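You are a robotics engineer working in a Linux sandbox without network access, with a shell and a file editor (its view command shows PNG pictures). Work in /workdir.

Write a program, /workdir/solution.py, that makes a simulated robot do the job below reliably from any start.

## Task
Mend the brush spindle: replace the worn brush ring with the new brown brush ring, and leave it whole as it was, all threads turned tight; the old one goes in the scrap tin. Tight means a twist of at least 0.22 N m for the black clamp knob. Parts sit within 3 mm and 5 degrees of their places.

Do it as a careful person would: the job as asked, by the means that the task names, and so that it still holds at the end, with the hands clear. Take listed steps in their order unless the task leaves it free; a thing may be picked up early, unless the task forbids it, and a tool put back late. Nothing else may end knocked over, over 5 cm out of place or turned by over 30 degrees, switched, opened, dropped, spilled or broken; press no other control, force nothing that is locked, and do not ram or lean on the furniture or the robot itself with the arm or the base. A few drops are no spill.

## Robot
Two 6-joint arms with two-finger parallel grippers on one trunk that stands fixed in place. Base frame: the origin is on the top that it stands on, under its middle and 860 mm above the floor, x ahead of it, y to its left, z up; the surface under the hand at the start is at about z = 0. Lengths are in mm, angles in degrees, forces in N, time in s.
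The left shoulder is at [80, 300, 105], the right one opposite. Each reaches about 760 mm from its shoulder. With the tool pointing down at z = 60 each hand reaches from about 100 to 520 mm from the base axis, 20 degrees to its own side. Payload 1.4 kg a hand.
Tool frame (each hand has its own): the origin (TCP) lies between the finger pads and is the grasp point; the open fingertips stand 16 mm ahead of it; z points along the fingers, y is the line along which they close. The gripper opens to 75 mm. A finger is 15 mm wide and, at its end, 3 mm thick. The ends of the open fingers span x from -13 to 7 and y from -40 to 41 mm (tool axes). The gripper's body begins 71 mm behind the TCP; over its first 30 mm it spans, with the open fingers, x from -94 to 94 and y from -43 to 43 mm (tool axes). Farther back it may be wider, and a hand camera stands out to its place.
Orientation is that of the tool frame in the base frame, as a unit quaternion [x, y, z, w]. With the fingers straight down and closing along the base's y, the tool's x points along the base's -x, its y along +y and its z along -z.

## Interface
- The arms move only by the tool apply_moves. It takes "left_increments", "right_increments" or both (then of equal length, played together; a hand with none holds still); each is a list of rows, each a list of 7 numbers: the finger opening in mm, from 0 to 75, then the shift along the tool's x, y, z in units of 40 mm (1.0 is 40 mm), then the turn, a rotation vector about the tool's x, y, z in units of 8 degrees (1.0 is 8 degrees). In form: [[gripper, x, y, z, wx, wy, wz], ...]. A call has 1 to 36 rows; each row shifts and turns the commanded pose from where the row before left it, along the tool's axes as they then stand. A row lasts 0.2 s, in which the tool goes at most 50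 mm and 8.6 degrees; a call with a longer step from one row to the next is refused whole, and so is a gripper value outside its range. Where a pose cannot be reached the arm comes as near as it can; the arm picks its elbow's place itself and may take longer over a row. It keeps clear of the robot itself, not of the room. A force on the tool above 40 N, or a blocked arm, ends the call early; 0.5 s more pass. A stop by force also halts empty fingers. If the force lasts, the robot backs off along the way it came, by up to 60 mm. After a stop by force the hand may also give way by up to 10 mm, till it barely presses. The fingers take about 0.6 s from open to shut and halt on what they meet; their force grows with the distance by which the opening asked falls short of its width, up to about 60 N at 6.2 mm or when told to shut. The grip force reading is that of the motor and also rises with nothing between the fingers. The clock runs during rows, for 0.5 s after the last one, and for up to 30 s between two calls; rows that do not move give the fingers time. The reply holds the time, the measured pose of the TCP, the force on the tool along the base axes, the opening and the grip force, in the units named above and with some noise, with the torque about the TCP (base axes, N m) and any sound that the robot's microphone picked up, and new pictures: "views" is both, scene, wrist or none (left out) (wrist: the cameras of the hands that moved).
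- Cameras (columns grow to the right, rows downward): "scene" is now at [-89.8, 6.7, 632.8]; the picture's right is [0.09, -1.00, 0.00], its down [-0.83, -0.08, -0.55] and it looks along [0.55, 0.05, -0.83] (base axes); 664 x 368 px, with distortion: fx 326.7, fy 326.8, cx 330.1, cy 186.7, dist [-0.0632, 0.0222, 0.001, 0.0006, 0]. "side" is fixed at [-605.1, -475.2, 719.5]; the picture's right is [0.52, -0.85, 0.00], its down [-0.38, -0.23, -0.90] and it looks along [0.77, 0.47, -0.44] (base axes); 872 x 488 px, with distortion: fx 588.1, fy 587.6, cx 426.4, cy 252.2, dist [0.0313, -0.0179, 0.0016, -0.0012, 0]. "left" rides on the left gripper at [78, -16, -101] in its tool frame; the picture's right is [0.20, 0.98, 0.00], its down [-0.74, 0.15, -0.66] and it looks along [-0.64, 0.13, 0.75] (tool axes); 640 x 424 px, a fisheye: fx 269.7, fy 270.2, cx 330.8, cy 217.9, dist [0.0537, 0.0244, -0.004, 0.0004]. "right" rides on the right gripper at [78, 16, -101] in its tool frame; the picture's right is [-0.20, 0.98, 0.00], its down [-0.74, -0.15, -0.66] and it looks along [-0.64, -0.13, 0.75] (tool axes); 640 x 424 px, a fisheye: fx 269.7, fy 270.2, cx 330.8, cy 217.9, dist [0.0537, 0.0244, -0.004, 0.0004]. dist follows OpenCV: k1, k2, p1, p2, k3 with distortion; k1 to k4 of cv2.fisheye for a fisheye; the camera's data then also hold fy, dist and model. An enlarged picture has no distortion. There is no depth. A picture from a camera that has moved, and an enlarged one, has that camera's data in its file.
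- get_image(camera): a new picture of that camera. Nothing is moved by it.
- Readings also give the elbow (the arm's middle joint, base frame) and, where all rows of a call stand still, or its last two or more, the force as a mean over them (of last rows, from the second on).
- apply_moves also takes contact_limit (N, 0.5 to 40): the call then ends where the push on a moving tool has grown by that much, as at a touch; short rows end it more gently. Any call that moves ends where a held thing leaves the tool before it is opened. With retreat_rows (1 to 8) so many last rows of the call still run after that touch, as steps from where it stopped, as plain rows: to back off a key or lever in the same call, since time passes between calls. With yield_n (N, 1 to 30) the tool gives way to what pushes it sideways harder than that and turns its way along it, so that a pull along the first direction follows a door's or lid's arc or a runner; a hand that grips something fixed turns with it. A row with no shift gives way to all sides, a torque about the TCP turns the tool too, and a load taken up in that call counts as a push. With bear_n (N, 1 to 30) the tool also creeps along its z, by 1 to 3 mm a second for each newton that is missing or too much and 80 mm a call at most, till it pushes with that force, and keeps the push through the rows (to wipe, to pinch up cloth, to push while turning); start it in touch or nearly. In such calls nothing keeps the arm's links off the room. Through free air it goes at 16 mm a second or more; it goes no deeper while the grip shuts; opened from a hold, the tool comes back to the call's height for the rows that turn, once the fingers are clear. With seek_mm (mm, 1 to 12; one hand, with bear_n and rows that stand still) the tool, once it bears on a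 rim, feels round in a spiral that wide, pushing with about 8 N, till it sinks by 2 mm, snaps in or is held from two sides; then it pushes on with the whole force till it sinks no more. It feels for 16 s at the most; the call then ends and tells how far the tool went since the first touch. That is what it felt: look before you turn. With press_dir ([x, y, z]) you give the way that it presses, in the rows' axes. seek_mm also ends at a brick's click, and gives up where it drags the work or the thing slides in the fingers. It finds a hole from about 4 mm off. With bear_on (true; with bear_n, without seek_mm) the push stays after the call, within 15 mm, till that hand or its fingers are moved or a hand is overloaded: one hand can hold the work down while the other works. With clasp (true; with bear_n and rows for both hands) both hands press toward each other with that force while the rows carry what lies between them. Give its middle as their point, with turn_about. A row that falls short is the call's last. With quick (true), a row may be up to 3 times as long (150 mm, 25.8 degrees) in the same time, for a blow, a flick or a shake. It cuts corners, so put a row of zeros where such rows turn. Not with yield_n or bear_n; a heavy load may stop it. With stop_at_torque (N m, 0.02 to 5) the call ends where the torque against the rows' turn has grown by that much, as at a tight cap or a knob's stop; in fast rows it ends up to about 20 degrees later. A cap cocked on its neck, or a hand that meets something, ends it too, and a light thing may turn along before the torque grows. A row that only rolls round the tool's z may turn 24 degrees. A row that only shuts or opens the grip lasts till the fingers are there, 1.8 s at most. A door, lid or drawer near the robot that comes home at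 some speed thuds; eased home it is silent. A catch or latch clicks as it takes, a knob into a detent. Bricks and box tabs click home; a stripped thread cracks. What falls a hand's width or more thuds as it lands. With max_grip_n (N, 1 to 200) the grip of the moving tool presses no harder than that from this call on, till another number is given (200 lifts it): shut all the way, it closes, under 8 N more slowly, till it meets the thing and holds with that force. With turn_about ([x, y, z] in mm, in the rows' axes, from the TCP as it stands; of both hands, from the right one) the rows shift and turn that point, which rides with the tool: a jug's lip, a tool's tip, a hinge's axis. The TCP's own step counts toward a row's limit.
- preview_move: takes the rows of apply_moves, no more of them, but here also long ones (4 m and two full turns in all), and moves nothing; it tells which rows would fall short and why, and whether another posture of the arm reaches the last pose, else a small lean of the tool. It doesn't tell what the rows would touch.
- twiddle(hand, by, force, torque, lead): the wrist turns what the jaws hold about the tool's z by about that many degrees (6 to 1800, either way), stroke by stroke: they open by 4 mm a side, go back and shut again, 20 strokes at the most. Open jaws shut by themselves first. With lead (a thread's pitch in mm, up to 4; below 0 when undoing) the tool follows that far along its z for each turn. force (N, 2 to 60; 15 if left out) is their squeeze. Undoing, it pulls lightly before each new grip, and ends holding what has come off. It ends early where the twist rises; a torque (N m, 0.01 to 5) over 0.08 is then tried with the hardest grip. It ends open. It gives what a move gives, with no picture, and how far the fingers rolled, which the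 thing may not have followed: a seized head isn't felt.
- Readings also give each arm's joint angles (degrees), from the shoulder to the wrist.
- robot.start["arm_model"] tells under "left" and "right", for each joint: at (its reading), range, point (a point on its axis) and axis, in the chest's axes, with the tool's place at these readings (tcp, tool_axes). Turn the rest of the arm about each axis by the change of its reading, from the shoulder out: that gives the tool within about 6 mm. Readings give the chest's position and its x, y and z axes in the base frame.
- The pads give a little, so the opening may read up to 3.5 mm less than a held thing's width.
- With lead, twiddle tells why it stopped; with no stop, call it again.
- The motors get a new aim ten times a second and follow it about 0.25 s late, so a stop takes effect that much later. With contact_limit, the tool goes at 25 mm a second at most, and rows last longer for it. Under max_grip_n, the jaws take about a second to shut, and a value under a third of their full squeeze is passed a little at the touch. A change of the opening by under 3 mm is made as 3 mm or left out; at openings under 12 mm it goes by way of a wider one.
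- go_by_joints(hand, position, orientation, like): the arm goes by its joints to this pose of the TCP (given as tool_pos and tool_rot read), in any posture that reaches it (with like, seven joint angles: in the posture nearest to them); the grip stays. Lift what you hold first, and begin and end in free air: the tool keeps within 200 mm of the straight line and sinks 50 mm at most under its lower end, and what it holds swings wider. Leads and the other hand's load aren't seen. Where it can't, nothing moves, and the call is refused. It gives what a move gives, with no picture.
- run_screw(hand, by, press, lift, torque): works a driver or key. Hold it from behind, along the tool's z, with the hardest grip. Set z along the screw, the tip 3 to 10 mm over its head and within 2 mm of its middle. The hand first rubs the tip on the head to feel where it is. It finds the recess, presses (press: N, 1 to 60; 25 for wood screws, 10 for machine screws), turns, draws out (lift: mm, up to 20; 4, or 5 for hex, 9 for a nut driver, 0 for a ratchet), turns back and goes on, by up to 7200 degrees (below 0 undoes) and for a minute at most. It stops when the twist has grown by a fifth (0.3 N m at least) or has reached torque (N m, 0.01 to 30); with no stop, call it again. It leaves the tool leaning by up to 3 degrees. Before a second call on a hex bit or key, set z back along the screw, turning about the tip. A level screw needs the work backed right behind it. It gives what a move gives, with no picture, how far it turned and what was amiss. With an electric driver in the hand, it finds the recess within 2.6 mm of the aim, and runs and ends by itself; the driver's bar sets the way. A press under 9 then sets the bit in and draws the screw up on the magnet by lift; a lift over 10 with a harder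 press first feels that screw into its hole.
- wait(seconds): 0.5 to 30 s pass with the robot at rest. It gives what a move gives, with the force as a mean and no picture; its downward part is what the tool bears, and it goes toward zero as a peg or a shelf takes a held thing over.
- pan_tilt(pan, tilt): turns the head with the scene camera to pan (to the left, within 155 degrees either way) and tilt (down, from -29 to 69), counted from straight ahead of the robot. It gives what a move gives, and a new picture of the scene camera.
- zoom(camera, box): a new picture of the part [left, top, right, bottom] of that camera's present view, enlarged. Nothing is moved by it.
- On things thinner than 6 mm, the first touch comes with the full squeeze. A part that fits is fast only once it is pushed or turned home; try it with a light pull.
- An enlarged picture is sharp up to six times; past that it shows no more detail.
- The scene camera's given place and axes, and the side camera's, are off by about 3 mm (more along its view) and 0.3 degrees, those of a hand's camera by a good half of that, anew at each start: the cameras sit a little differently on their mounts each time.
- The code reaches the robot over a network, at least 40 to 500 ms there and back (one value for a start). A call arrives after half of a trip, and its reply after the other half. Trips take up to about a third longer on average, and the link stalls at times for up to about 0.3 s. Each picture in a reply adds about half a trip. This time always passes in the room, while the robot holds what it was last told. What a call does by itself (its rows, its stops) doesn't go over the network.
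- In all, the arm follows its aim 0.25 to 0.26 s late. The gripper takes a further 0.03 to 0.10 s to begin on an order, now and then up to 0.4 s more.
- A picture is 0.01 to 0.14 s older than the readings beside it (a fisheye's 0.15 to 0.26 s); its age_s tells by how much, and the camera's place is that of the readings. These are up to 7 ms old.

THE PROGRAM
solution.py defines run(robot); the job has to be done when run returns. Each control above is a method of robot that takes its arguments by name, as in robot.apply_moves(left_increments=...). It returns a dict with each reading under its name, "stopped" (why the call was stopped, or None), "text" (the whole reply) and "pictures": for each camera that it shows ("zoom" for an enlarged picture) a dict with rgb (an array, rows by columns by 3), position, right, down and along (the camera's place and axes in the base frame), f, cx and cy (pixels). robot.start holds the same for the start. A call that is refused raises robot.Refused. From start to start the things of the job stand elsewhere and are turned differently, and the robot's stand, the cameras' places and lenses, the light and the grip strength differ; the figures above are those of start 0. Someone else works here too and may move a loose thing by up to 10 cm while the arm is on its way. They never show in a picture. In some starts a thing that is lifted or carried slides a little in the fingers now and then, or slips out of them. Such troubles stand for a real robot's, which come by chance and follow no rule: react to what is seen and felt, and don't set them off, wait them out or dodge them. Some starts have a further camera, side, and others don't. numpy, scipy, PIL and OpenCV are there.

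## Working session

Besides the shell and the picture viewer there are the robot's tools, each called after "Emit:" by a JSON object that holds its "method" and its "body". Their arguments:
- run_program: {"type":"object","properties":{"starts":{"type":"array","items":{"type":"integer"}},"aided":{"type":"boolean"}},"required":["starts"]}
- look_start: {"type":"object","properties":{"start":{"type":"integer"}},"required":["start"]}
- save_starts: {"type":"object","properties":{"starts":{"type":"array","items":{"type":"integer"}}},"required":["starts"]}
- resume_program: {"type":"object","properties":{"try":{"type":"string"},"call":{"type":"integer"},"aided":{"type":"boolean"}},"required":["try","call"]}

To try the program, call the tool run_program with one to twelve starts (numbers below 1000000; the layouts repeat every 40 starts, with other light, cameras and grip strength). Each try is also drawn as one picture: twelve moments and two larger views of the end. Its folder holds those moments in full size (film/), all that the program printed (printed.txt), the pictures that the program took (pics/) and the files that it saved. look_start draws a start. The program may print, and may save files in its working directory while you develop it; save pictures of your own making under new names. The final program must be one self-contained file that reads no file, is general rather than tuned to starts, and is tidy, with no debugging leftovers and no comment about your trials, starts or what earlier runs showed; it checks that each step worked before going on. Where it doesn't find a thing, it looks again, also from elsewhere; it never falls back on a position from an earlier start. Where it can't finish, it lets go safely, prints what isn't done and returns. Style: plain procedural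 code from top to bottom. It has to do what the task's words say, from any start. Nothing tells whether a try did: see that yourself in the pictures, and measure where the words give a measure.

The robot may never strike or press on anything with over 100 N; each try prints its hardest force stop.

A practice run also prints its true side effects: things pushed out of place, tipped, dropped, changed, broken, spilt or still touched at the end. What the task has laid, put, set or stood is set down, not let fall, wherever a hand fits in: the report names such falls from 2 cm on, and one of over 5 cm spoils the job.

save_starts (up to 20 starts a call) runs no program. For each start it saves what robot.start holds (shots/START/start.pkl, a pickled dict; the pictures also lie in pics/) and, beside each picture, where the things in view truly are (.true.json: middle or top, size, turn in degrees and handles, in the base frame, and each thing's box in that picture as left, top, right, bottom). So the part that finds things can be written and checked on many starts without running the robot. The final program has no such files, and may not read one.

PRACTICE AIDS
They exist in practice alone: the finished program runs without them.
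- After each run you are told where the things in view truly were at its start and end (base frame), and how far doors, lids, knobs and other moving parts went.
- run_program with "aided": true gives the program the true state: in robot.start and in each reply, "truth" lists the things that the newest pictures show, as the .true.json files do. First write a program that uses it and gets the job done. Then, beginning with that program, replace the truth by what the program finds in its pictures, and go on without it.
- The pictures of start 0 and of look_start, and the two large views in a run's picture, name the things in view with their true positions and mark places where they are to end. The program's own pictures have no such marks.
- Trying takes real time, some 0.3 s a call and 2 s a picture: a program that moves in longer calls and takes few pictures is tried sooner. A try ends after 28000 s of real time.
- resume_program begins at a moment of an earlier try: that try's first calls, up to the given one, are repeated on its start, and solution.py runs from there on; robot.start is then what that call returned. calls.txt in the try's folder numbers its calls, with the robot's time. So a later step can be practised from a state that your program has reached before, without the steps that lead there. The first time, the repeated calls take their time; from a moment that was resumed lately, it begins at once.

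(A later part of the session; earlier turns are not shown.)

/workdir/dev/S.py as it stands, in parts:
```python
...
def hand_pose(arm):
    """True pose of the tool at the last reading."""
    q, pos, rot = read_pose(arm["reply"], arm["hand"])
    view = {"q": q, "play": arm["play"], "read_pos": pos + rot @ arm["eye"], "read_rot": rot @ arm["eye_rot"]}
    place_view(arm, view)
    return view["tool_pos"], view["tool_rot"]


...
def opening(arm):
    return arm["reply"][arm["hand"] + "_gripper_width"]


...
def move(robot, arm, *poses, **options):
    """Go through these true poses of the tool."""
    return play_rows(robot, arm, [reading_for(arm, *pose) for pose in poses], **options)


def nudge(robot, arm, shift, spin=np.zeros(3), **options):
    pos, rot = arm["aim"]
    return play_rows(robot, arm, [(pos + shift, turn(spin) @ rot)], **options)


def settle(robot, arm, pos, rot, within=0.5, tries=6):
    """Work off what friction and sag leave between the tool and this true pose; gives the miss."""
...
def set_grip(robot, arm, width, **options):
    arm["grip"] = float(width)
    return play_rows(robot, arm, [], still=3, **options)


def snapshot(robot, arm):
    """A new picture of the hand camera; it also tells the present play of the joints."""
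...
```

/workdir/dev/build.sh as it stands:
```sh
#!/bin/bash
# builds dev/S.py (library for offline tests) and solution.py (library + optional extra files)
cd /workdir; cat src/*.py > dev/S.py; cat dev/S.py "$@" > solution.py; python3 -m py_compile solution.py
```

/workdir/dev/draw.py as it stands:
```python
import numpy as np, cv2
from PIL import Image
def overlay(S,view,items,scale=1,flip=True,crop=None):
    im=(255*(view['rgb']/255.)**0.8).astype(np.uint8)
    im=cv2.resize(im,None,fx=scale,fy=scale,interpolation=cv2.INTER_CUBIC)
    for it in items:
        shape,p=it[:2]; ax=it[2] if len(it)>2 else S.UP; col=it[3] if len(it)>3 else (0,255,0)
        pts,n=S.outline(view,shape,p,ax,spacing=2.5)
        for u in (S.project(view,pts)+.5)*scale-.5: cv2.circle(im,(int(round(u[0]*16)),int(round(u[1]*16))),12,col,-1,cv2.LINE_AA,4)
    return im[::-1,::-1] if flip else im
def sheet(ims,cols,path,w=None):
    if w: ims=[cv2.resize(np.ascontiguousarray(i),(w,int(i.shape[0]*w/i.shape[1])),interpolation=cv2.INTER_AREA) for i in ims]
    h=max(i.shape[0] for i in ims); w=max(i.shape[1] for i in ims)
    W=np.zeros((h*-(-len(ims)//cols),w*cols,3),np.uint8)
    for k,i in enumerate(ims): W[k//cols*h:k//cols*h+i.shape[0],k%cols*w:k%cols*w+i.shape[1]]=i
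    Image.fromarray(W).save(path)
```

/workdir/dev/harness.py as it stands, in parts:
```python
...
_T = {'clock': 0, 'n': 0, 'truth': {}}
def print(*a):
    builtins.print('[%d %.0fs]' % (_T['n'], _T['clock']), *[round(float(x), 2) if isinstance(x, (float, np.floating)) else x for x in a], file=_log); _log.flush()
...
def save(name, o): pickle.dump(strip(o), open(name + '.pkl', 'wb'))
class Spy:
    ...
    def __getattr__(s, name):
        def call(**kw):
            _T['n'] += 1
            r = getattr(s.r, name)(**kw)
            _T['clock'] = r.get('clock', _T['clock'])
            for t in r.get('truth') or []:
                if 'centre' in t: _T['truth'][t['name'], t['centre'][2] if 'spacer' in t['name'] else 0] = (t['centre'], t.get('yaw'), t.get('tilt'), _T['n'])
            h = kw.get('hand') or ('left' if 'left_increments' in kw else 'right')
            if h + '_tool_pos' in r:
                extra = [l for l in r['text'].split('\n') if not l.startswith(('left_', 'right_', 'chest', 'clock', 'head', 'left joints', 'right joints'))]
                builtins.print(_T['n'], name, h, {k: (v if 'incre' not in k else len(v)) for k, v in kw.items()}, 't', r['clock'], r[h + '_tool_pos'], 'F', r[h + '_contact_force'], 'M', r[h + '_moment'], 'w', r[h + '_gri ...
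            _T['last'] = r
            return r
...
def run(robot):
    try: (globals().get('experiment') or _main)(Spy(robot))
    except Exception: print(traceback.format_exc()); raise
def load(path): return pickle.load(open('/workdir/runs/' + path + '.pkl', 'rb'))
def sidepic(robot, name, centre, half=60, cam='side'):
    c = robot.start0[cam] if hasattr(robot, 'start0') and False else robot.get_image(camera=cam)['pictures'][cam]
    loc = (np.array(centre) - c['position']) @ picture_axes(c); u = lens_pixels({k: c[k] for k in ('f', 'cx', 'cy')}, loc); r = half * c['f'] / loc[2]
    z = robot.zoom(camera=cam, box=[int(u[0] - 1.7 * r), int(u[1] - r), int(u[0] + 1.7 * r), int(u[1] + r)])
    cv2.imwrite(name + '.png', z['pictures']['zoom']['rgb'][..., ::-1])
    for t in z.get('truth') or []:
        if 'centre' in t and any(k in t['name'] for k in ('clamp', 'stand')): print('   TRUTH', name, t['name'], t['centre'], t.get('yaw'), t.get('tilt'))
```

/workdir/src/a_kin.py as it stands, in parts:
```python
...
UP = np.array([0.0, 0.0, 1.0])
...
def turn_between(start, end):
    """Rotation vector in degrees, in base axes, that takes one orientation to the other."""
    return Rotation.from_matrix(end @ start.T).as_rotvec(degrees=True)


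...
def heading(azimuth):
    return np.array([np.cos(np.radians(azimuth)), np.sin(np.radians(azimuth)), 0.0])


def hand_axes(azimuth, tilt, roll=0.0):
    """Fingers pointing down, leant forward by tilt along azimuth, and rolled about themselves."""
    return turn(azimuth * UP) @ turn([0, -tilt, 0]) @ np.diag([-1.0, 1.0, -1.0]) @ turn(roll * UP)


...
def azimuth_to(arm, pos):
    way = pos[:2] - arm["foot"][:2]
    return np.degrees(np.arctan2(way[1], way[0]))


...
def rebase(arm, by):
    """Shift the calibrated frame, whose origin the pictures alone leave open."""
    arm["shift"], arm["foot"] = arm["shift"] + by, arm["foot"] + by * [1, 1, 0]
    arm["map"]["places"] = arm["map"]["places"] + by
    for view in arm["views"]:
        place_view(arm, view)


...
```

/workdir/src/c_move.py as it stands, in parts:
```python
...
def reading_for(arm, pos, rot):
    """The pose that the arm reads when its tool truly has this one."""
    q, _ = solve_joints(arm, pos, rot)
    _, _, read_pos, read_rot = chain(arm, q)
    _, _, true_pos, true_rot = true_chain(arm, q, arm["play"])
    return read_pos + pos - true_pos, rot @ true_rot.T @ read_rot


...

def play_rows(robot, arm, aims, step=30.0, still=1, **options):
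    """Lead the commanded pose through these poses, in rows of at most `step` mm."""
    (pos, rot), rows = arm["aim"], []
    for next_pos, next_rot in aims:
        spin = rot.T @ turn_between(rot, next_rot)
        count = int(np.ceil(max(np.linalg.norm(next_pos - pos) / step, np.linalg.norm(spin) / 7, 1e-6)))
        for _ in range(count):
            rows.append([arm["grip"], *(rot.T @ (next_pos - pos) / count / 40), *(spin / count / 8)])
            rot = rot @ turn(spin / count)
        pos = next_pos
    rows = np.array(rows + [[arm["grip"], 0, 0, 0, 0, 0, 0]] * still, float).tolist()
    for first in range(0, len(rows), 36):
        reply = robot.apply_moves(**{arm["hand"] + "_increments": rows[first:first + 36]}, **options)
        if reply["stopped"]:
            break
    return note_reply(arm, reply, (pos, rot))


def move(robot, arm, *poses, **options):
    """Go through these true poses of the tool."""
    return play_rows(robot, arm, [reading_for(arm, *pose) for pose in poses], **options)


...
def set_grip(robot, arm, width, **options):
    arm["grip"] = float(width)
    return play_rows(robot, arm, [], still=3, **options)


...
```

Emit:
{"method": "resume_program", "body": {"try": "006_start11", "call": 75, "aided": true}}

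```text
start 11: the program ran to its end; ended at 291 s after 23 calls; force stops 0; side effects: sp knob is still touched; picture: runs/007_start11/film.png
truly, at the start (base frame, mm): polisher spindle stand middle [295.0, 75.0, 80.0], turned -90.0 degrees; brown brush ring middle [285.0, -182.0, 20.0], turned -87.0 degrees; black brush ring middle [295.0, 75.0, 82.0], turned -90.0 degrees; felt buffing ring middle [295.0, 75.0, 125.0], turned -90.0 degrees; steel clamp washer middle [295.0, 75.0, 145.0], turned -90.0 degrees; black clamp knob middle [295.0, 75.0, 160.0], turned -90.0 degrees; worn brush ring middle [295.0, 75.0, 40.0], turned -90.0 degrees; scrap top [340.0, 225.0, 4.0], turned -90.0 degrees; scrap tin middle [340.0, 225.0, 14.0], turned -90.0 degrees; kitchen scale middle [320.0, 390.0, 9.0], turned -90.0 degrees; nail brush middle [520.0, 410.0, 18.0], turned 100.0 degrees; kitchen scale tare button middle [234.0, 335.0, 19.0], slid to -0.0 (shut 0.0, open 2.0); peg jaw middle [562.0, -254.0, 9.0], turned to -0.0 degrees (shut 0.0, open 17.0); sprung peg middle [571.0, -251.0, 9.0], turned 93.0 degrees; peg jaw middle [584.0, -253.0, 9.0], turned to -0.0 degrees (shut 0.0, open 17.0); sprung peg middle [593.0, -251.0, 9.0], turned 87.0 degrees
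truly, at the end (base frame, mm): polisher spindle stand middle [293.0, 73.0, 80.0], turned -88.0 degrees; brown brush ring middle [285.0, -182.0, 20.0], turned -87.0 degrees; black brush ring middle [293.0, 73.0, 82.0], turned -88.0 degrees; felt buffing ring middle [293.0, 73.0, 125.0], turned -88.0 degrees; steel clamp washer middle [293.0, 73.0, 145.0], turned -88.0 degrees; black clamp knob middle [293.0, 73.0, 163.0], turned -166.0 degrees; worn brush ring middle [293.0, 73.0, 39.0], turned -88.0 degrees; scrap top [340.0, 225.0, 4.0], turned -90.0 degrees; scrap tin middle [340.0, 225.0, 14.0], turned -90.0 degrees; brush tray middle [278.0, -135.0, 7.0], turned -87.0 degrees; steam press heat dial middle [232.0, -555.0, 36.0], turned to 0.0 degrees (shut 0.0, open 270.0); kitchen scale tare button middle [234.0, 335.0, 19.0], slid to -0.0 (shut 0.0, open 2.0); laundry tablet middle [568.0, 22.0, 10.0], turned 92.0 degrees; peg jaw middle [562.0, -254.0, 9.0], turned to -0.0 degrees (shut 0.0, open 17.0); laundry tablet middle [567.0, -25.0, 10.0], turned 88.0 degrees; lid middle [620.0, 180.0, 201.0], turned -90.0 degrees
truly, parts that move: kitchen scale tare button slides from 0 (shut) to 2 (open) mm: -0 at the start, -0 to -0 on the way, -0 at the end; peg jaw turns from 0 (shut) to 17 (open) degrees: -0 at the start, -0 to -0 on the way, -0 at the end; peg jaw turns from 0 (shut) to 17 (open) degrees: -0 at the start, -0 to -0 on the way, -0 at the end; peg jaw turns from 0 (shut) to 17 (open) degrees: -0 at the start, -0 to -0 on the way, -0 at the end; steam press heat dial turns from 0 (shut) to 270 (open) degrees: 0 at the start, 0 to 0 on the way, 0 at the end; peg jaw turns from 0 (shut) to 17 (open) degrees: -0 at the start, -0 to -0 on the way,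 -0 at the end
```

```bash
cd /workdir; cat runs/007_start11/log.txt; grep twiddle runs/007_start11/trace.txt | cut -c60-600; python3 - <<'EOF'
import sys; sys.path[:0]=['dev']
from draw import *
ims=[np.array(Image.open(f'runs/007_start11/{n}.png'))[:,200:680] for n in ('a','b1','b4')]
sheet(ims,3,'view/a.png',w=380)
EOF
```

```text
[1 0s] 119 [ 0.07 -0.04  0.01  0.04  0.05 -0.1 ]
[9 105s] [-1.05  1.37  0.87]
[11 105s]    TRUTH a polisher spindle stand [295.0, 75.0, 80.0] -90.0 0
[11 105s]    TRUTH a steel clamp washer [295.0, 75.0, 145.0] -90.0 0
[11 105s]    TRUTH a black clamp knob [295.0, 75.0, 160.0] -90.0 0
[12 182s] [293.7   75.62 168.66] 74.8
[14 182s]    TRUTH b0 polisher spindle stand [295.0, 75.0, 80.0] -90.0 0
[14 182s]    TRUTH b0 steel clamp washer [295.0, 75.0, 145.0] -90.0 0
[14 182s]    TRUTH b0 black clamp knob [295.0, 75.0, 161.0] -151.0 0
[15 221s] [291.79  73.84 178.4 ] 53.7
[17 221s]    TRUTH b1 polisher spindle stand [293.0, 73.0, 80.0] -88.0 0
[17 221s]    TRUTH b1 steel clamp washer [293.0, 73.0, 145.0] -88.0 0
[17 221s]    TRUTH b1 black clamp knob [293.0, 73.0, 162.0] -158.0 0
[18 267s] [291.79  74.52 182.88] 51.7
[20 267s]    TRUTH b2 polisher spindle stand [293.0, 73.0, 80.0] -88.0 0
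[20 267s]    TRUTH b2 steel clamp washer [293.0, 73.0, 145.0] -88.0 0
[20 267s]    TRUTH b2 black clamp knob [293.0, 73.0, 163.0] -158.0 0
[21 290s] [285.68  78.59 187.34] 0.0
[23 290s]    TRUTH b3 polisher spindle stand [293.0, 73.0, 80.0] -88.0 0
[23 290s]    TRUTH b3 steel clamp washer [293.0, 73.0, 145.0] -88.0 0
[23 290s]    TRUTH b3 black clamp knob [293.0, 73.0, 163.0] -166.0 0
lead': -1.5} t 181.7 [290.9, 58.9, 178.9] F [0.1, -0.5, -0.3] M [0.03, 0.0, -0.02] w 74.8 0.0 q [37.8, 6.7, 0.0, 86.0, 80.7, 88.2, 95.7] ['fingers rolled: -294.0', 'strokes: 5']
lead': -1.5} t 221.0 [288.6, 56.7, 189.8] F [0.1, 0.8, 0.3] M [0.0, -0.03, -0.01] w 53.7 0.0 q [39.0, 4.8, 0.0, 85.7, 80.5, 89.5, 97.5] ['fingers rolled: -360.0', 'strokes: 3']
lead': -1.5} t 267.3 [288.3, 57.2, 195.3] F [0.4, 0.7, -0.7] M [0.04, -0.01, 0.0] w 51.7 0.0 q [39.7, 2.8, 0.0, 86.9, 79.3, 91.0, 99.5] ['fingers rolled: -360.0', 'strokes: 3']
lead': -1.5} t 290.3 [275.9, 56.5, 194.3] F [-0.3, 0.0, 0.4] M [0.05, 0.01, 0.08] w 0.0 33.8 q [57.2, 8.4, 0.0, 80.2, 81.9, 93.6, -63.1] ['fingers rolled: 0.0', 'strokes: 0', 'stopped: the grip shut on nothing']Traceback (most recent call last):
  File "<stdin>", line 3, in <module>
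    fp = builtins.open(filename, "rb")
FileNotFoundError: [Errno 2] No such file or directory: 'runs/007_start11/b4.png'
```

View /workdir/view/a.png

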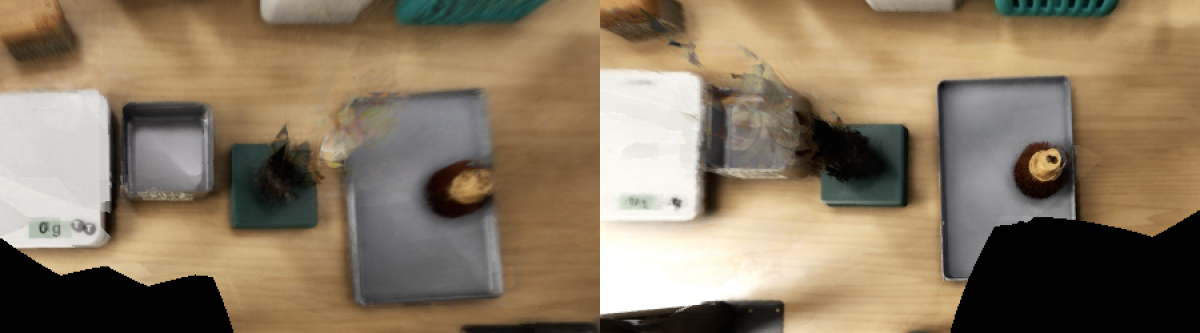

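```bash
cd /workdir
cat > src/d_knob.py <<'EOF'


# ---------------------------------------------------------------- gripping

def grip_pose(arm, point, tilt, swing=0.0):
    """The pose that has the fingertips level with `point` and on either side of the upright axis through it."""
    azimuth, lean = azimuth_to(arm, point) + swing, np.radians(tilt)
    above = 15.5 * np.cos(lean) + 6 * np.sin(lean)
    return point + above * UP - 6 * np.sin(lean) * heading(azimuth), hand_axes(azimuth, tilt)


def sweep(arm, point, tilt, start, end, step, rise=0.0):
    """Poses that take the hand round the upright axis through `point`."""
    shares = np.linspace(0, 1, int(np.ceil(abs(end - start) / step)) + 1)[1:]
    return [grip_pose(arm, point + share * rise * UP, tilt, start + share * (end - start)) for share in shares]
EOF
cat > dev/e2.py <<'EOF'
def experiment(robot):
    arms = load('006_start11/arms')
    for h,a in arms.items():
        a['shift']=np.zeros(3); rebase(a, np.array([295,75,0])-a['stand']); a['stand']=np.array([295.,75,0]); a['reply']=robot.start
    arm = arms['left']; S = arm['stand']
    v=snapshot(robot,arm)
    set_grip(robot,arm,50)
    z=154; turned=0
    for i in range(26):
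        tilt=0 if i%8<4 else 14; A=90 if tilt==0 else 55
        P=S+z*UP
        if i%4==0: move(robot, arm, grip_pose(arm,P,tilt,0),step=8); move(robot,arm,*sweep(arm,P,tilt,0,-A,6.5))
        m=settle(robot, arm, *grip_pose(arm,P,tilt,-A),within=0.8,tries=3)
        set_grip(robot,arm,0); w=opening(arm)
        out=[]
        for a,b in ((-A,0),(0,A)):
            r=move(robot,arm,*sweep(arm,P,tilt,a,b,6.5),still=2); out.append((hand_pose(arm)[0]-grip_pose(arm,P,tilt,b)[0],r['left_contact_force'],r['left_moment'][2]))
        turned+=2*A; z+=1.1*2*A/360
        z0=hand_pose(arm)[0][2]
        r=nudge(robot,arm,5*UP,still=2); dz=hand_pose(arm)[0][2]-z0
        k=[t for t in robot.get_image(camera='left')['truth'] if 'clamp knob' in t['name'] or 'stand' in t['name']]
        print(i,tilt,turned,'miss',m,'w',w,opening(arm),*out[0],*out[1],'pull',dz,r['left_contact_force'][2],[(t['centre'],t['yaw'],t['tilt']) for t in k])
        if dz>3.8: break
        nudge(robot,arm,-5*UP)
        set_grip(robot,arm,50)
        move(robot,arm,*sweep(arm,S+z*UP,tilt,A,-A if i%4!=3 else 0,6.5))
    sidepic(robot,'a',S+160*UP)
    r=nudge(robot,arm,20*UP,step=3); print(hand_pose(arm)[0],r['left_contact_force'])
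    sidepic(robot,'b',S+160*UP)
    save('arms', arms)
EOF
dev/build.sh dev/harness.py dev/e2.py
```

```text
(no output)
```

Emit:
{"method": "resume_program", "body": {"try": "006_start11", "call": 75, "aided": true}}

```text
start 11: the program ran to its end; ended at 361 s after 135 calls; force stops 0; side effects: none; picture: runs/008_start11/film.png
truly, at the start (base frame, mm): polisher spindle stand middle [295.0, 75.0, 80.0], turned -90.0 degrees; brown brush ring middle [285.0, -182.0, 20.0], turned -87.0 degrees; black brush ring middle [295.0, 75.0, 82.0], turned -90.0 degrees; felt buffing ring middle [295.0, 75.0, 125.0], turned -90.0 degrees; steel clamp washer middle [295.0, 75.0, 145.0], turned -90.0 degrees; black clamp knob middle [295.0, 75.0, 160.0], turned -90.0 degrees; worn brush ring middle [295.0, 75.0, 40.0], turned -90.0 degrees; scrap top [340.0, 225.0, 4.0], turned -90.0 degrees; scrap tin middle [340.0, 225.0, 14.0], turned -90.0 degrees; kitchen scale middle [320.0, 390.0, 9.0], turned -90.0 degrees; nail brush middle [520.0, 410.0, 18.0], turned 100.0 degrees; kitchen scale tare button middle [234.0, 335.0, 19.0], slid to -0.0 (shut 0.0, open 2.0); peg jaw middle [562.0, -254.0, 9.0], turned to -0.0 degrees (shut 0.0, open 17.0); sprung peg middle [571.0, -251.0, 9.0], turned 93.0 degrees; peg jaw middle [584.0, -253.0, 9.0], turned to -0.0 degrees (shut 0.0, open 17.0); sprung peg middle [593.0, -251.0, 9.0], turned 87.0 degrees
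truly, at the end (base frame, mm): polisher spindle stand middle [297.0, 53.0, 80.0], turned -66.0 degrees; brown brush ring middle [285.0, -182.0, 20.0], turned -87.0 degrees; black brush ring middle [297.0, 53.0, 82.0], turned -65.0 degrees; felt buffing ring middle [297.0, 53.0, 125.0], turned -65.0 degrees; steel clamp washer middle [297.0, 53.0, 145.0], turned -63.0 degrees; black clamp knob middle [297.0, 53.0, 166.0], turned -133.0 degrees; worn brush ring middle [297.0, 53.0, 39.0], turned -65.0 degrees; scrap top [340.0, 225.0, 4.0], turned -90.0 degrees; scrap tin middle [340.0, 225.0, 14.0], turned -90.0 degrees; brush tray middle [278.0, -135.0, 7.0], turned -87.0 degrees; steam press heat dial middle [232.0, -555.0, 36.0], turned to 0.0 degrees (shut 0.0, open 270.0); kitchen scale tare button middle [234.0, 335.0, 19.0], slid to -0.0 (shut 0.0, open 2.0); laundry tablet middle [568.0, 22.0, 10.0], turned 92.0 degrees; lid middle [620.0, 180.0, 201.0], turned -90.0 degrees; peg jaw middle [562.0, -254.0, 9.0], turned to -0.0 degrees (shut 0.0, open 17.0); laundry tablet middle [567.0, -25.0, 10.0], turned 88.0 degrees
truly, parts that move: kitchen scale tare button slides from 0 (shut) to 2 (open) mm: -0 at the start, -0 to -0 on the way, -0 at the end; peg jaw turns from 0 (shut) to 17 (open) degrees: -0 at the start, -0 to -0 on the way, -0 at the end; peg jaw turns from 0 (shut) to 17 (open) degrees: -0 at the start, -0 to -0 on the way, -0 at the end; steam press heat dial turns from 0 (shut) to 270 (open) degrees: 0 at the start, 0 to 0 on the way, 0 at the end; peg jaw turns from 0 (shut) to 17 (open) degrees: -0 at the start, -0 to -0 on the way, -0 at the end
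```

```bash
cd /workdir; d=$(ls -d runs/*|tail -1); sed 's/\.0,/,/g; s/  */ /g' $d/log.txt | cut -c1-260
```

```text
[10 116s] 0 0 180 miss [-0.16 -0.58 0.32] w 34.3 34.3 [-1.44 0.8 0.8 ] [-5.8, 6.2, 1.3] 0.02 [-1.03 0.32 0.96] [2.2, -2.1, 2.3] -0.01 pull 0.22 -4.1 [([295, 75, 80.0], -90, 0), ([295, 75, 160.0], 88, 0)]
[19 136s] 1 0 360 miss [ 0.22 -0.53 -0.38] w 34.3 34.3 [-1.15 0.59 0.39] [-2, 3.1, 0.3] 0.04 [-0.35 0.64 0.92] [-0.3, -2.2, 3.5] -0.01 pull 0.12 -4.2 [([295, 75, 80.0], -90, 0), ([295, 75, 161.0], -94, 0)]
[27 157s] 2 0 540 miss [0.46 0.36 0.38] w 34.0 33.7 [-0.94 -0.81 0.52] [-6.6, 6.7, 0.5] -0.03 [-0.55 0.57 0.39] [1.5, -0.7, 1.8] 0.02 pull 0.06 -3.2 [([295, 75, 80.0], -90, 0), ([295, 75, 162.0], 81, 0)]
[36 178s] 3 0 720 miss [-0.2 -0.01 0.7 ] w 33.7 33.7 [-1.89 0.87 -0.2 ] [-8.8, 9.2, -0.1] -0.03 [-1.11 -0.13 0.25] [2.1, -2.1, 2.3] -0.04 pull 0.18 -3.7 [([295, 75, 80.0], -90, 0), ([295, 75, 162.0], -100, 0)]
[47 197s] 4 14 830 miss [-0.18 -0.42 0.56] w 33.7 33.7 [-0.89 -0.03 -0.29] [1.4, 0.1, 0.2] 0.02 [-1.19 -0.32 0.1 ] [-1.1, 2.3, 0.7] -0.04 pull 0.53 -5.4 [([295, 74, 80.0], -90, 0), ([295, 74, 163.0], 9, 0)]
[56 214s] 5 14 940 miss [ 0.34 -0.64 0.21] w 33.7 33.7 [-0.65 0.32 0.72] [0.6, 0.1, 1.5] 0.0 [-0.51 0.13 0.83] [-0.4, 0.4, 0.0] 0.0 pull 0.3 -2.9 [([295, 75, 80.0], -90, 0), ([295, 74, 163.0], 118, 0)]
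[65 231s] 6 14 1050 miss [-0.41 0.37 0.22] w 34.0 33.7 [-0.87 0.44 0.21] [0.1, -0.2, 0.4] -0.01 [-1. -0.08 0.27] [-0.4, 0.4, 0.1] 0.07 pull 0.43 -4.6 [([295, 75, 80.0], -90, 0), ([295, 74, 163.0], -133, 0)]
[75 248s] 7 14 1160 miss [ 0.38 -0.52 -0.12] w 34.0 33.7 [-1.34 1.17 0.4 ] [-0.1, 0.1, 1.0] -0.03 [-1.46 0.63 0.45] [-1.1, 0.4, 0.9] -0.04 pull 0.47 -2.6 [([295, 75, 80.0], -90, 0), ([295, 74, 164.0], -26, 0)]
[88 272s] 8 0 1340 miss [0.58 0.32 0.38] w 33.7 33.7 [-0.6 -0.72 0.83] [-9.2, 8.8, -0.9] -0.02 [-1.28 -0.43 0.75] [0.4, -1.4, 2.1] -0.03 pull 0.13 -2.7 [([295, 74, 80.0], -89, 0), ([295, 74, 164.0], 152, 0)]
[99 294s] 9 0 1520 miss [-0.15 -0.19 -0.96] w 33.7 33.3 [ 1.11 -2.48 3.16] [-9.6, 9.5, 0.2] 0.0 [-1.87 -1.07 2.14] [0.4, -1, 2.2] -0.04 pull 0.2 -3.9 [([294, 73, 80.0], -88, 0), ([294, 73, 165.0], -29, 0)]
[109 316s] 10 0 1700 miss [ 0.32 0.14 -0.21] w 33.3 33.7 [-0.89 -0.94 1.93] [-9.4, 7.5, 0.3] -0.02 [-2.28 -5.88 1.95] [-1.1, -3.5, 1.5] -0.06 pull 0.04 -1.7 [([294, 67, 80.0], -82, 0), ([294, 67, 166.0], 151, 0)]
[119 338s] 11 0 1880 miss [-0.29 -0.02 0.59] w 33.7 33.3 [-4.1 -8.63 1.1 ] [-7.6, 2.3, 2.4] -0.1 [ -4.54 -15.25 3.24] [-2.2, -5.7, 1.8] 0.0 pull 0.1 -3.3 [([297, 56, 82.0], -66, 3), ([297, 60, 169.0], -31, 3)]
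[130 358s] 12 14 1990 miss [-0.15 -0.07 0.68] w 0.0 0.0 [-5.24 6.25 1.13] [-1.7, 2, 1.3] -0.02 [-0.3 0.3 -0.55] [-1.1, -0.5, -0.8] -0.02 pull 4.91 -1.3 [([297, 53, 80.0], -66, 0), ([297, 53, 166.0], -133, 0)]
[132 358s] TRUTH a polisher spindle stand [297, 53, 80.0] -66.0 0
[132 358s] TRUTH a steel clamp washer [297, 53, 145.0] -63.0 0
[132 358s] TRUTH a black clamp knob [297, 53, 166.0] -133.0 0
[133 361s] [293.3 75.1 200.04] [0.2, 0.4, 0.1]
[135 361s] TRUTH b polisher spindle stand [297, 53, 80.0] -66.0 0
[135 361s] TRUTH b steel clamp washer [297, 53, 145.0] -63.0 0
[135 361s] TRUTH b black clamp knob [297, 53, 166.0] -133.0 0
```

```bash
cd /workdir
python3 - <<'EOF'
s=open('dev/harness.py').read()
s=s.replace("r = getattr(s.r, name)(**kw)\n","t0 = time.time(); r = getattr(s.r, name)(**kw); wall = time.time() - t0; _T['wall'] = _T.get('wall', {}); _T['wall'][name] = _T['wall'].get(name, 0) + wall\n")
s=s.replace("'t', r['clock'], r[h","'t', r['clock'], 'wall %.1f' % wall, r[h")
s=s.replace("    except Exception: print(traceback.format_exc()); raise","    except Exception: print(traceback.format_exc()); raise\n    finally: print('wall', {k: round(v) for k, v in _T['wall'].items()}, 'cpu', time.process_time())")
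open('dev/harness.py','w').write(s)
s=open('src/c_move.py').read()
s=s.replace('''def play_rows(robot, arm, aims, step=30.0, still=1, **options):
    """Lead the commanded pose through these poses, in rows of at most `step` mm."""
    (pos, rot), rows = arm["aim"], []
    for next_pos, next_rot in aims:
        spin = rot.T @ turn_between(rot, next_rot)
        count = int(np.ceil(max(np.linalg.norm(next_pos - pos) / step, np.linalg.norm(spin) / 7, 1e-6)))
''','''def play_rows(robot, arm, aims, step=30.0, still=1, **options):
    """Lead the commanded pose through these poses, in rows of at most `step` mm. A number among them is a new opening."""
    (pos, rot), rows = arm["aim"], []
    for aim in aims:
        if np.isscalar(aim):
            arm["grip"] = float(aim)
            rows += [[arm["grip"], 0, 0, 0, 0, 0, 0]] * 2
            continue
        next_pos, next_rot = aim
        spin = rot.T @ turn_between(rot, next_rot)
        count = int(np.ceil(max(np.linalg.norm(next_pos - pos) / step, np.linalg.norm(spin) / 8.4, 1e-6)))
''')
s=s.replace('[reading_for(arm, *pose) for pose in poses]','[pose if np.isscalar(pose) else reading_for(arm, *pose) for pose in poses]')
s=s.replace('''    arm["grip"] = float(width)
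    return play_rows(robot, arm, [], still=3, **options)''','''    return play_rows(robot, arm, [width], **options)''')
open('src/c_move.py','w').write(s)
EOF
cat > dev/e2.py <<'EOF'
def experiment(robot):
    arms = load('006_start11/arms')
    for h,a in arms.items():
        a['shift']=np.zeros(3); rebase(a, np.array([295,75,0])-a['stand']); a['stand']=np.array([295.,75,0]); a['reply']=robot.start
    arm = arms['left']; S = arm['stand']
    arm['play']=np.zeros(6)
    set_grip(robot,arm,48)
    z=154; turned=0; tilt=12; A=56
    P=S+z*UP
    move(robot, arm, grip_pose(arm,P,tilt,0),step=8); m=settle(robot,arm,*grip_pose(arm,P,tilt,0))
    move(robot,arm,*sweep(arm,P,tilt,0,A,8))
    for i in range(30):
        P=S+z*UP; rise=1.25*2*A/360
        r=move(robot,arm,48,*sweep(arm,P,tilt,A,-A,8),0,*sweep(arm,P,tilt,-A,A,8,rise),still=0)
        turned+=2*A; z+=rise
        print(i,turned,opening(arm),hand_pose(arm)[0]-grip_pose(arm,S+z*UP,tilt,A)[0],r['left_contact_force'],r['left_moment'][2],r['stopped'])
        if i>=17:
            z0=hand_pose(arm)[0][2]
            r=nudge(robot,arm,5*UP,still=0); dz=hand_pose(arm)[0][2]-z0
            k=[t for t in robot.get_image(camera='left')['truth'] if 'clamp knob' in t['name'] or 'stand' in t['name']]
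            print('  pull',dz,r['left_contact_force'][2],[(t['centre'],t['yaw'],t['tilt']) for t in k])
            if dz>3: break
            nudge(robot,arm,-5*UP,still=0)
    r=nudge(robot,arm,15*UP,step=3); print(hand_pose(arm)[0],r['left_contact_force'])
    sidepic(robot,'b',S+160*UP)
    save('arms', arms)
EOF
dev/build.sh dev/harness.py dev/e2.py
```

```text
(no output)
```

Emit:
{"method": "resume_program", "body": {"try": "006_start11", "call": 75, "aided": true}}

```text
start 11: the program ran to its end; ended at 274 s after 40 calls; force stops 0; side effects: sp knob is still touched; picture: runs/009_start11/film.png
truly, at the start (base frame, mm): polisher spindle stand middle [295.0, 75.0, 80.0], turned -90.0 degrees; brown brush ring middle [285.0, -182.0, 20.0], turned -87.0 degrees; black brush ring middle [295.0, 75.0, 82.0], turned -90.0 degrees; felt buffing ring middle [295.0, 75.0, 125.0], turned -90.0 degrees; steel clamp washer middle [295.0, 75.0, 145.0], turned -90.0 degrees; black clamp knob middle [295.0, 75.0, 160.0], turned -90.0 degrees; worn brush ring middle [295.0, 75.0, 40.0], turned -90.0 degrees; scrap top [340.0, 225.0, 4.0], turned -90.0 degrees; scrap tin middle [340.0, 225.0, 14.0], turned -90.0 degrees; kitchen scale middle [320.0, 390.0, 9.0], turned -90.0 degrees; nail brush middle [520.0, 410.0, 18.0], turned 100.0 degrees; kitchen scale tare button middle [234.0, 335.0, 19.0], slid to -0.0 (shut 0.0, open 2.0); peg jaw middle [562.0, -254.0, 9.0], turned to -0.0 degrees (shut 0.0, open 17.0); sprung peg middle [571.0, -251.0, 9.0], turned 93.0 degrees; peg jaw middle [584.0, -253.0, 9.0], turned to -0.0 degrees (shut 0.0, open 17.0); sprung peg middle [593.0, -251.0, 9.0], turned 87.0 degrees
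truly, at the end (base frame, mm): polisher spindle stand middle [295.0, 75.0, 80.0], turned -90.0 degrees; brown brush ring middle [285.0, -182.0, 20.0], turned -87.0 degrees; black brush ring middle [295.0, 75.0, 82.0], turned -90.0 degrees; felt buffing ring middle [295.0, 75.0, 125.0], turned -90.0 degrees; steel clamp washer middle [295.0, 75.0, 145.0], turned -90.0 degrees; black clamp knob middle [291.0, 71.0, 188.0], turned -17.0 degrees; worn brush ring middle [295.0, 75.0, 39.0], turned -90.0 degrees; scrap top [340.0, 225.0, 4.0], turned -90.0 degrees; scrap tin middle [340.0, 225.0, 14.0], turned -90.0 degrees; brush tray middle [278.0, -135.0, 7.0], turned -87.0 degrees; steam press heat dial middle [232.0, -555.0, 36.0], turned to 0.0 degrees (shut 0.0, open 270.0); kitchen scale tare button middle [234.0, 335.0, 19.0], slid to -0.0 (shut 0.0, open 2.0); laundry tablet middle [568.0, 22.0, 10.0], turned 92.0 degrees; lid middle [620.0, 180.0, 201.0], turned -90.0 degrees; laundry tablet middle [567.0, -25.0, 10.0], turned 88.0 degrees; peg jaw middle [562.0, -254.0, 9.0], turned to -0.0 degrees (shut 0.0, open 17.0)
truly, parts that move: kitchen scale tare button slides from 0 (shut) to 2 (open) mm: -0 at the start, -0 to -0 on the way, -0 at the end; peg jaw turns from 0 (shut) to 17 (open) degrees: -0 at the start, -0 to -0 on the way, -0 at the end; peg jaw turns from 0 (shut) to 17 (open) degrees: -0 at the start, -0 to -0 on the way, -0 at the end; peg jaw turns from 0 (shut) to 17 (open) degrees: -0 at the start, -0 to -0 on the way, -0 at the end; steam press heat dial turns from 0 (shut) to 270 (open) degrees: 0 at the start, 0 to 0 on the way, 0 at the end; peg jaw turns from 0 (shut) to 17 (open) degrees: -0 at the start, -0 to -0 on the way, -0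 at the end
```

```bash
cd /workdir; d=$(ls -d runs/*|tail -1); sed 's/\.0,/,/g; s/  */ /g' $d/log.txt | cut -c1-200 | awk 'NR%3==1 || NR>17'; grep -o "^[0-9]* .* wall [0-9.]*" $d/trace.txt | sed -n '1,14p'
```

```text
[10 115s] 0 112 34.7 [-1.42 0.13 -0.15] [-0.9, 2.6, -0.3] 0.01 None
[13 139s] 3 448 34.7 [-0.49 0.16 0.34] [0.1, 3.4, 0.2] -0.12 None
[16 163s] 6 784 33.7 [-0.22 -0.1 0.28] [-0.7, 1.9, 1.1] -0.05 None
[19 186s] 9 1120 34.0 [ 0.04 -0.8 0.94] [0.8, 1.7, 0.6] -0.03 None
[22 210s] 12 1456 34.7 [ 1.07 -0.59 0.19] [-0.2, 1.8, 0.8] -0.04 None
[25 234s] 15 1792 33.7 [ 1.66 -0.95 0.87] [-0.3, 1.1, -0.2] -0.09 None
[27 250s] 17 2016 33.7 [ 1.95 -0.83 0.22] [1, 1.3, 1.1] -0.08 None
[29 251s] pull 0.68 -6.9 [([295, 75, 80.0], -90, 0), ([295, 74, 167.0], 121, 0)]
[31 261s] 18 2128 33.7 [ 3.52 -0.1 0.42] [2.1, 2.3, 1.4] -0.11 None
[33 262s] pull 0.09 -4.1 [([295, 75, 80.0], -90, 0), ([295, 75, 167.0], -128, 0)]
[35 270s] 19 2240 34.3 [ 1.92 -0.96 0.62] [0.6, 1.9, 0.1] -0.02 None
[37 271s] pull 4.53 -1.3 [([295, 75, 80.0], -90, 0), ([292, 72, 172.0], -17, 1)]
[38 274s] [292.98 70.58 198.35] [-0.4, 2.5, -1.5]
[40 274s] TRUTH b polisher spindle stand [295, 75, 80.0] -90.0 0
[40 274s] TRUTH b steel clamp washer [295, 75, 145.0] -90.0 0
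[40 274s] TRUTH b black clamp knob [291, 71, 188.0] -17.0 1
[40 274s] wall {'apply_moves': 755, 'get_image': 8, 'zoom': 1} cpu 2.24
1 apply_moves left {'left_increments': 3} t 98.2 wall 1.9
2 apply_moves left {'left_increments': 4} t 99.7 wall 1.6
3 apply_moves left {'left_increments': 1} t 100.6 wall 1.0
4 apply_moves left {'left_increments': 1} t 101.5 wall 1.0
5 apply_moves left {'left_increments': 1} t 102.3 wall 1.4
6 apply_moves left {'left_increments': 1} t 103.2 wall 1.0
7 apply_moves left {'left_increments': 1} t 104.1 wall 1.0
8 apply_moves left {'left_increments': 1} t 105.0 wall 1.0
9 apply_moves left {'left_increments': 8} t 107.2 wall 2.6
10 apply_moves left {'left_increments': 32} t 115.0 wall 30.2
11 apply_moves left {'left_increments': 32} t 123.1 wall 34.8
12 apply_moves left {'left_increments': 32} t 131.1 wall 34.4
13 apply_moves left {'left_increments': 32} t 139.0 wall 34.7
14 apply_moves left {'left_increments': 32} t 146.9 wall 35.8
```

```bash
cd /workdir && ls -la . src dev runs && wc -l src/*.py
```

```text
.:
total 84
drwxr-xr-x 10 agent agent  4096 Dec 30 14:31 .
drwxr-xr-x 22 root  root   4096 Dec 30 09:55 ..
drwxr-xr-x  2 agent agent  4096 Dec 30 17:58 __pycache__
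drwxr-xr-x  2 agent agent  4096 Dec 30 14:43 dev
drwxr-xr-x  2 agent agent  4096 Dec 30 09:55 pics
drwxr-xr-x 10 agent agent  4096 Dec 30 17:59 runs
drwxr-xr-x 42 agent agent  4096 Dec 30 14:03 shots
-rw-r--r--  1 agent agent 39590 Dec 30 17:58 solution.py
drwxr-xr-x  2 agent agent  4096 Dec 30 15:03 src
drwxr-xr-x  3 agent agent  4096 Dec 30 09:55 start0
drwxr-xr-x  2 agent agent  4096 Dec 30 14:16 view

dev:
total 226580
drwxr-xr-x  2 agent agent      4096 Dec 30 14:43 .
drwxr-xr-x 10 agent agent      4096 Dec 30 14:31 ..
-rw-r--r--  1 agent agent     34908 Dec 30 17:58 S.py
-rw-r--r--  1 agent agent      4520 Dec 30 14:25 ba.py
-rwxr-xr-x  1 agent agent       212 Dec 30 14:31 build.sh
-rw-r--r--  1 agent agent 231905620 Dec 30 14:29 cal005.pkl
-rw-r--r--  1 agent agent       987 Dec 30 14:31 draw.py
-rw-r--r--  1 agent agent       657 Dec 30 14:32 e1.py
-rw-r--r--  1 agent agent      1399 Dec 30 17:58 e2.py
-rw-r--r--  1 agent agent      1932 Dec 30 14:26 errfit.py
-rw-r--r--  1 agent agent      2372 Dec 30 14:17 exp_head.py
-rw-r--r--  1 agent agent      1147 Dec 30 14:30 fing.py
-rw-r--r--  1 agent agent      3283 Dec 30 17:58 harness.py
-rw-r--r--  1 agent agent      1892 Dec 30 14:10 kin.py
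-rw-r--r--  1 agent agent      1324 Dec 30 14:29 meas.py
-rw-r--r--  1 agent agent       882 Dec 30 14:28 t_cal.py
-rw-r--r--  1 agent agent      1874 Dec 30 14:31 t_fit.py
-rw-r--r--  1 agent agent      1751 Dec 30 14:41 t_model.py

runs:
total 40
drwxr-xr-x 10 agent agent 4096 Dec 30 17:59 .
drwxr-xr-x 10 agent agent 4096 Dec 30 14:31 ..
drwxr-xr-x  4 agent agent 4096 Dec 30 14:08 003_start0
drwxr-xr-x  4 agent agent 4096 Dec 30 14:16 004_start0
drwxr-xr-x  4 agent agent 4096 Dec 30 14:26 005_start0
drwxr-xr-x  4 agent agent 4096 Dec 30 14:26 005_start5
drwxr-xr-x  4 agent agent 4096 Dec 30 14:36 006_start11
drwxr-xr-x  4 agent agent 4096 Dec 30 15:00 007_start11
drwxr-xr-x  4 agent agent 4096 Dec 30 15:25 008_start11
drwxr-xr-x  4 agent agent 4096 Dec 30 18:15 009_start11

src:
total 52
drwxr-xr-x  2 agent agent  4096 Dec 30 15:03 .
drwxr-xr-x 10 agent agent  4096 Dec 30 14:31 ..
-rw-r--r--  1 agent agent 15601 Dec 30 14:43 a_kin.py
-rw-r--r--  1 agent agent  9849 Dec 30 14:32 b_see.py
-rw-r--r--  1 agent agent  8684 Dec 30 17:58 c_move.py
-rw-r--r--  1 agent agent   774 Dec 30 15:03 d_knob.py
  331 src/a_kin.py
  182 src/b_see.py
  188 src/c_move.py
   15 src/d_knob.py
  716 total
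```

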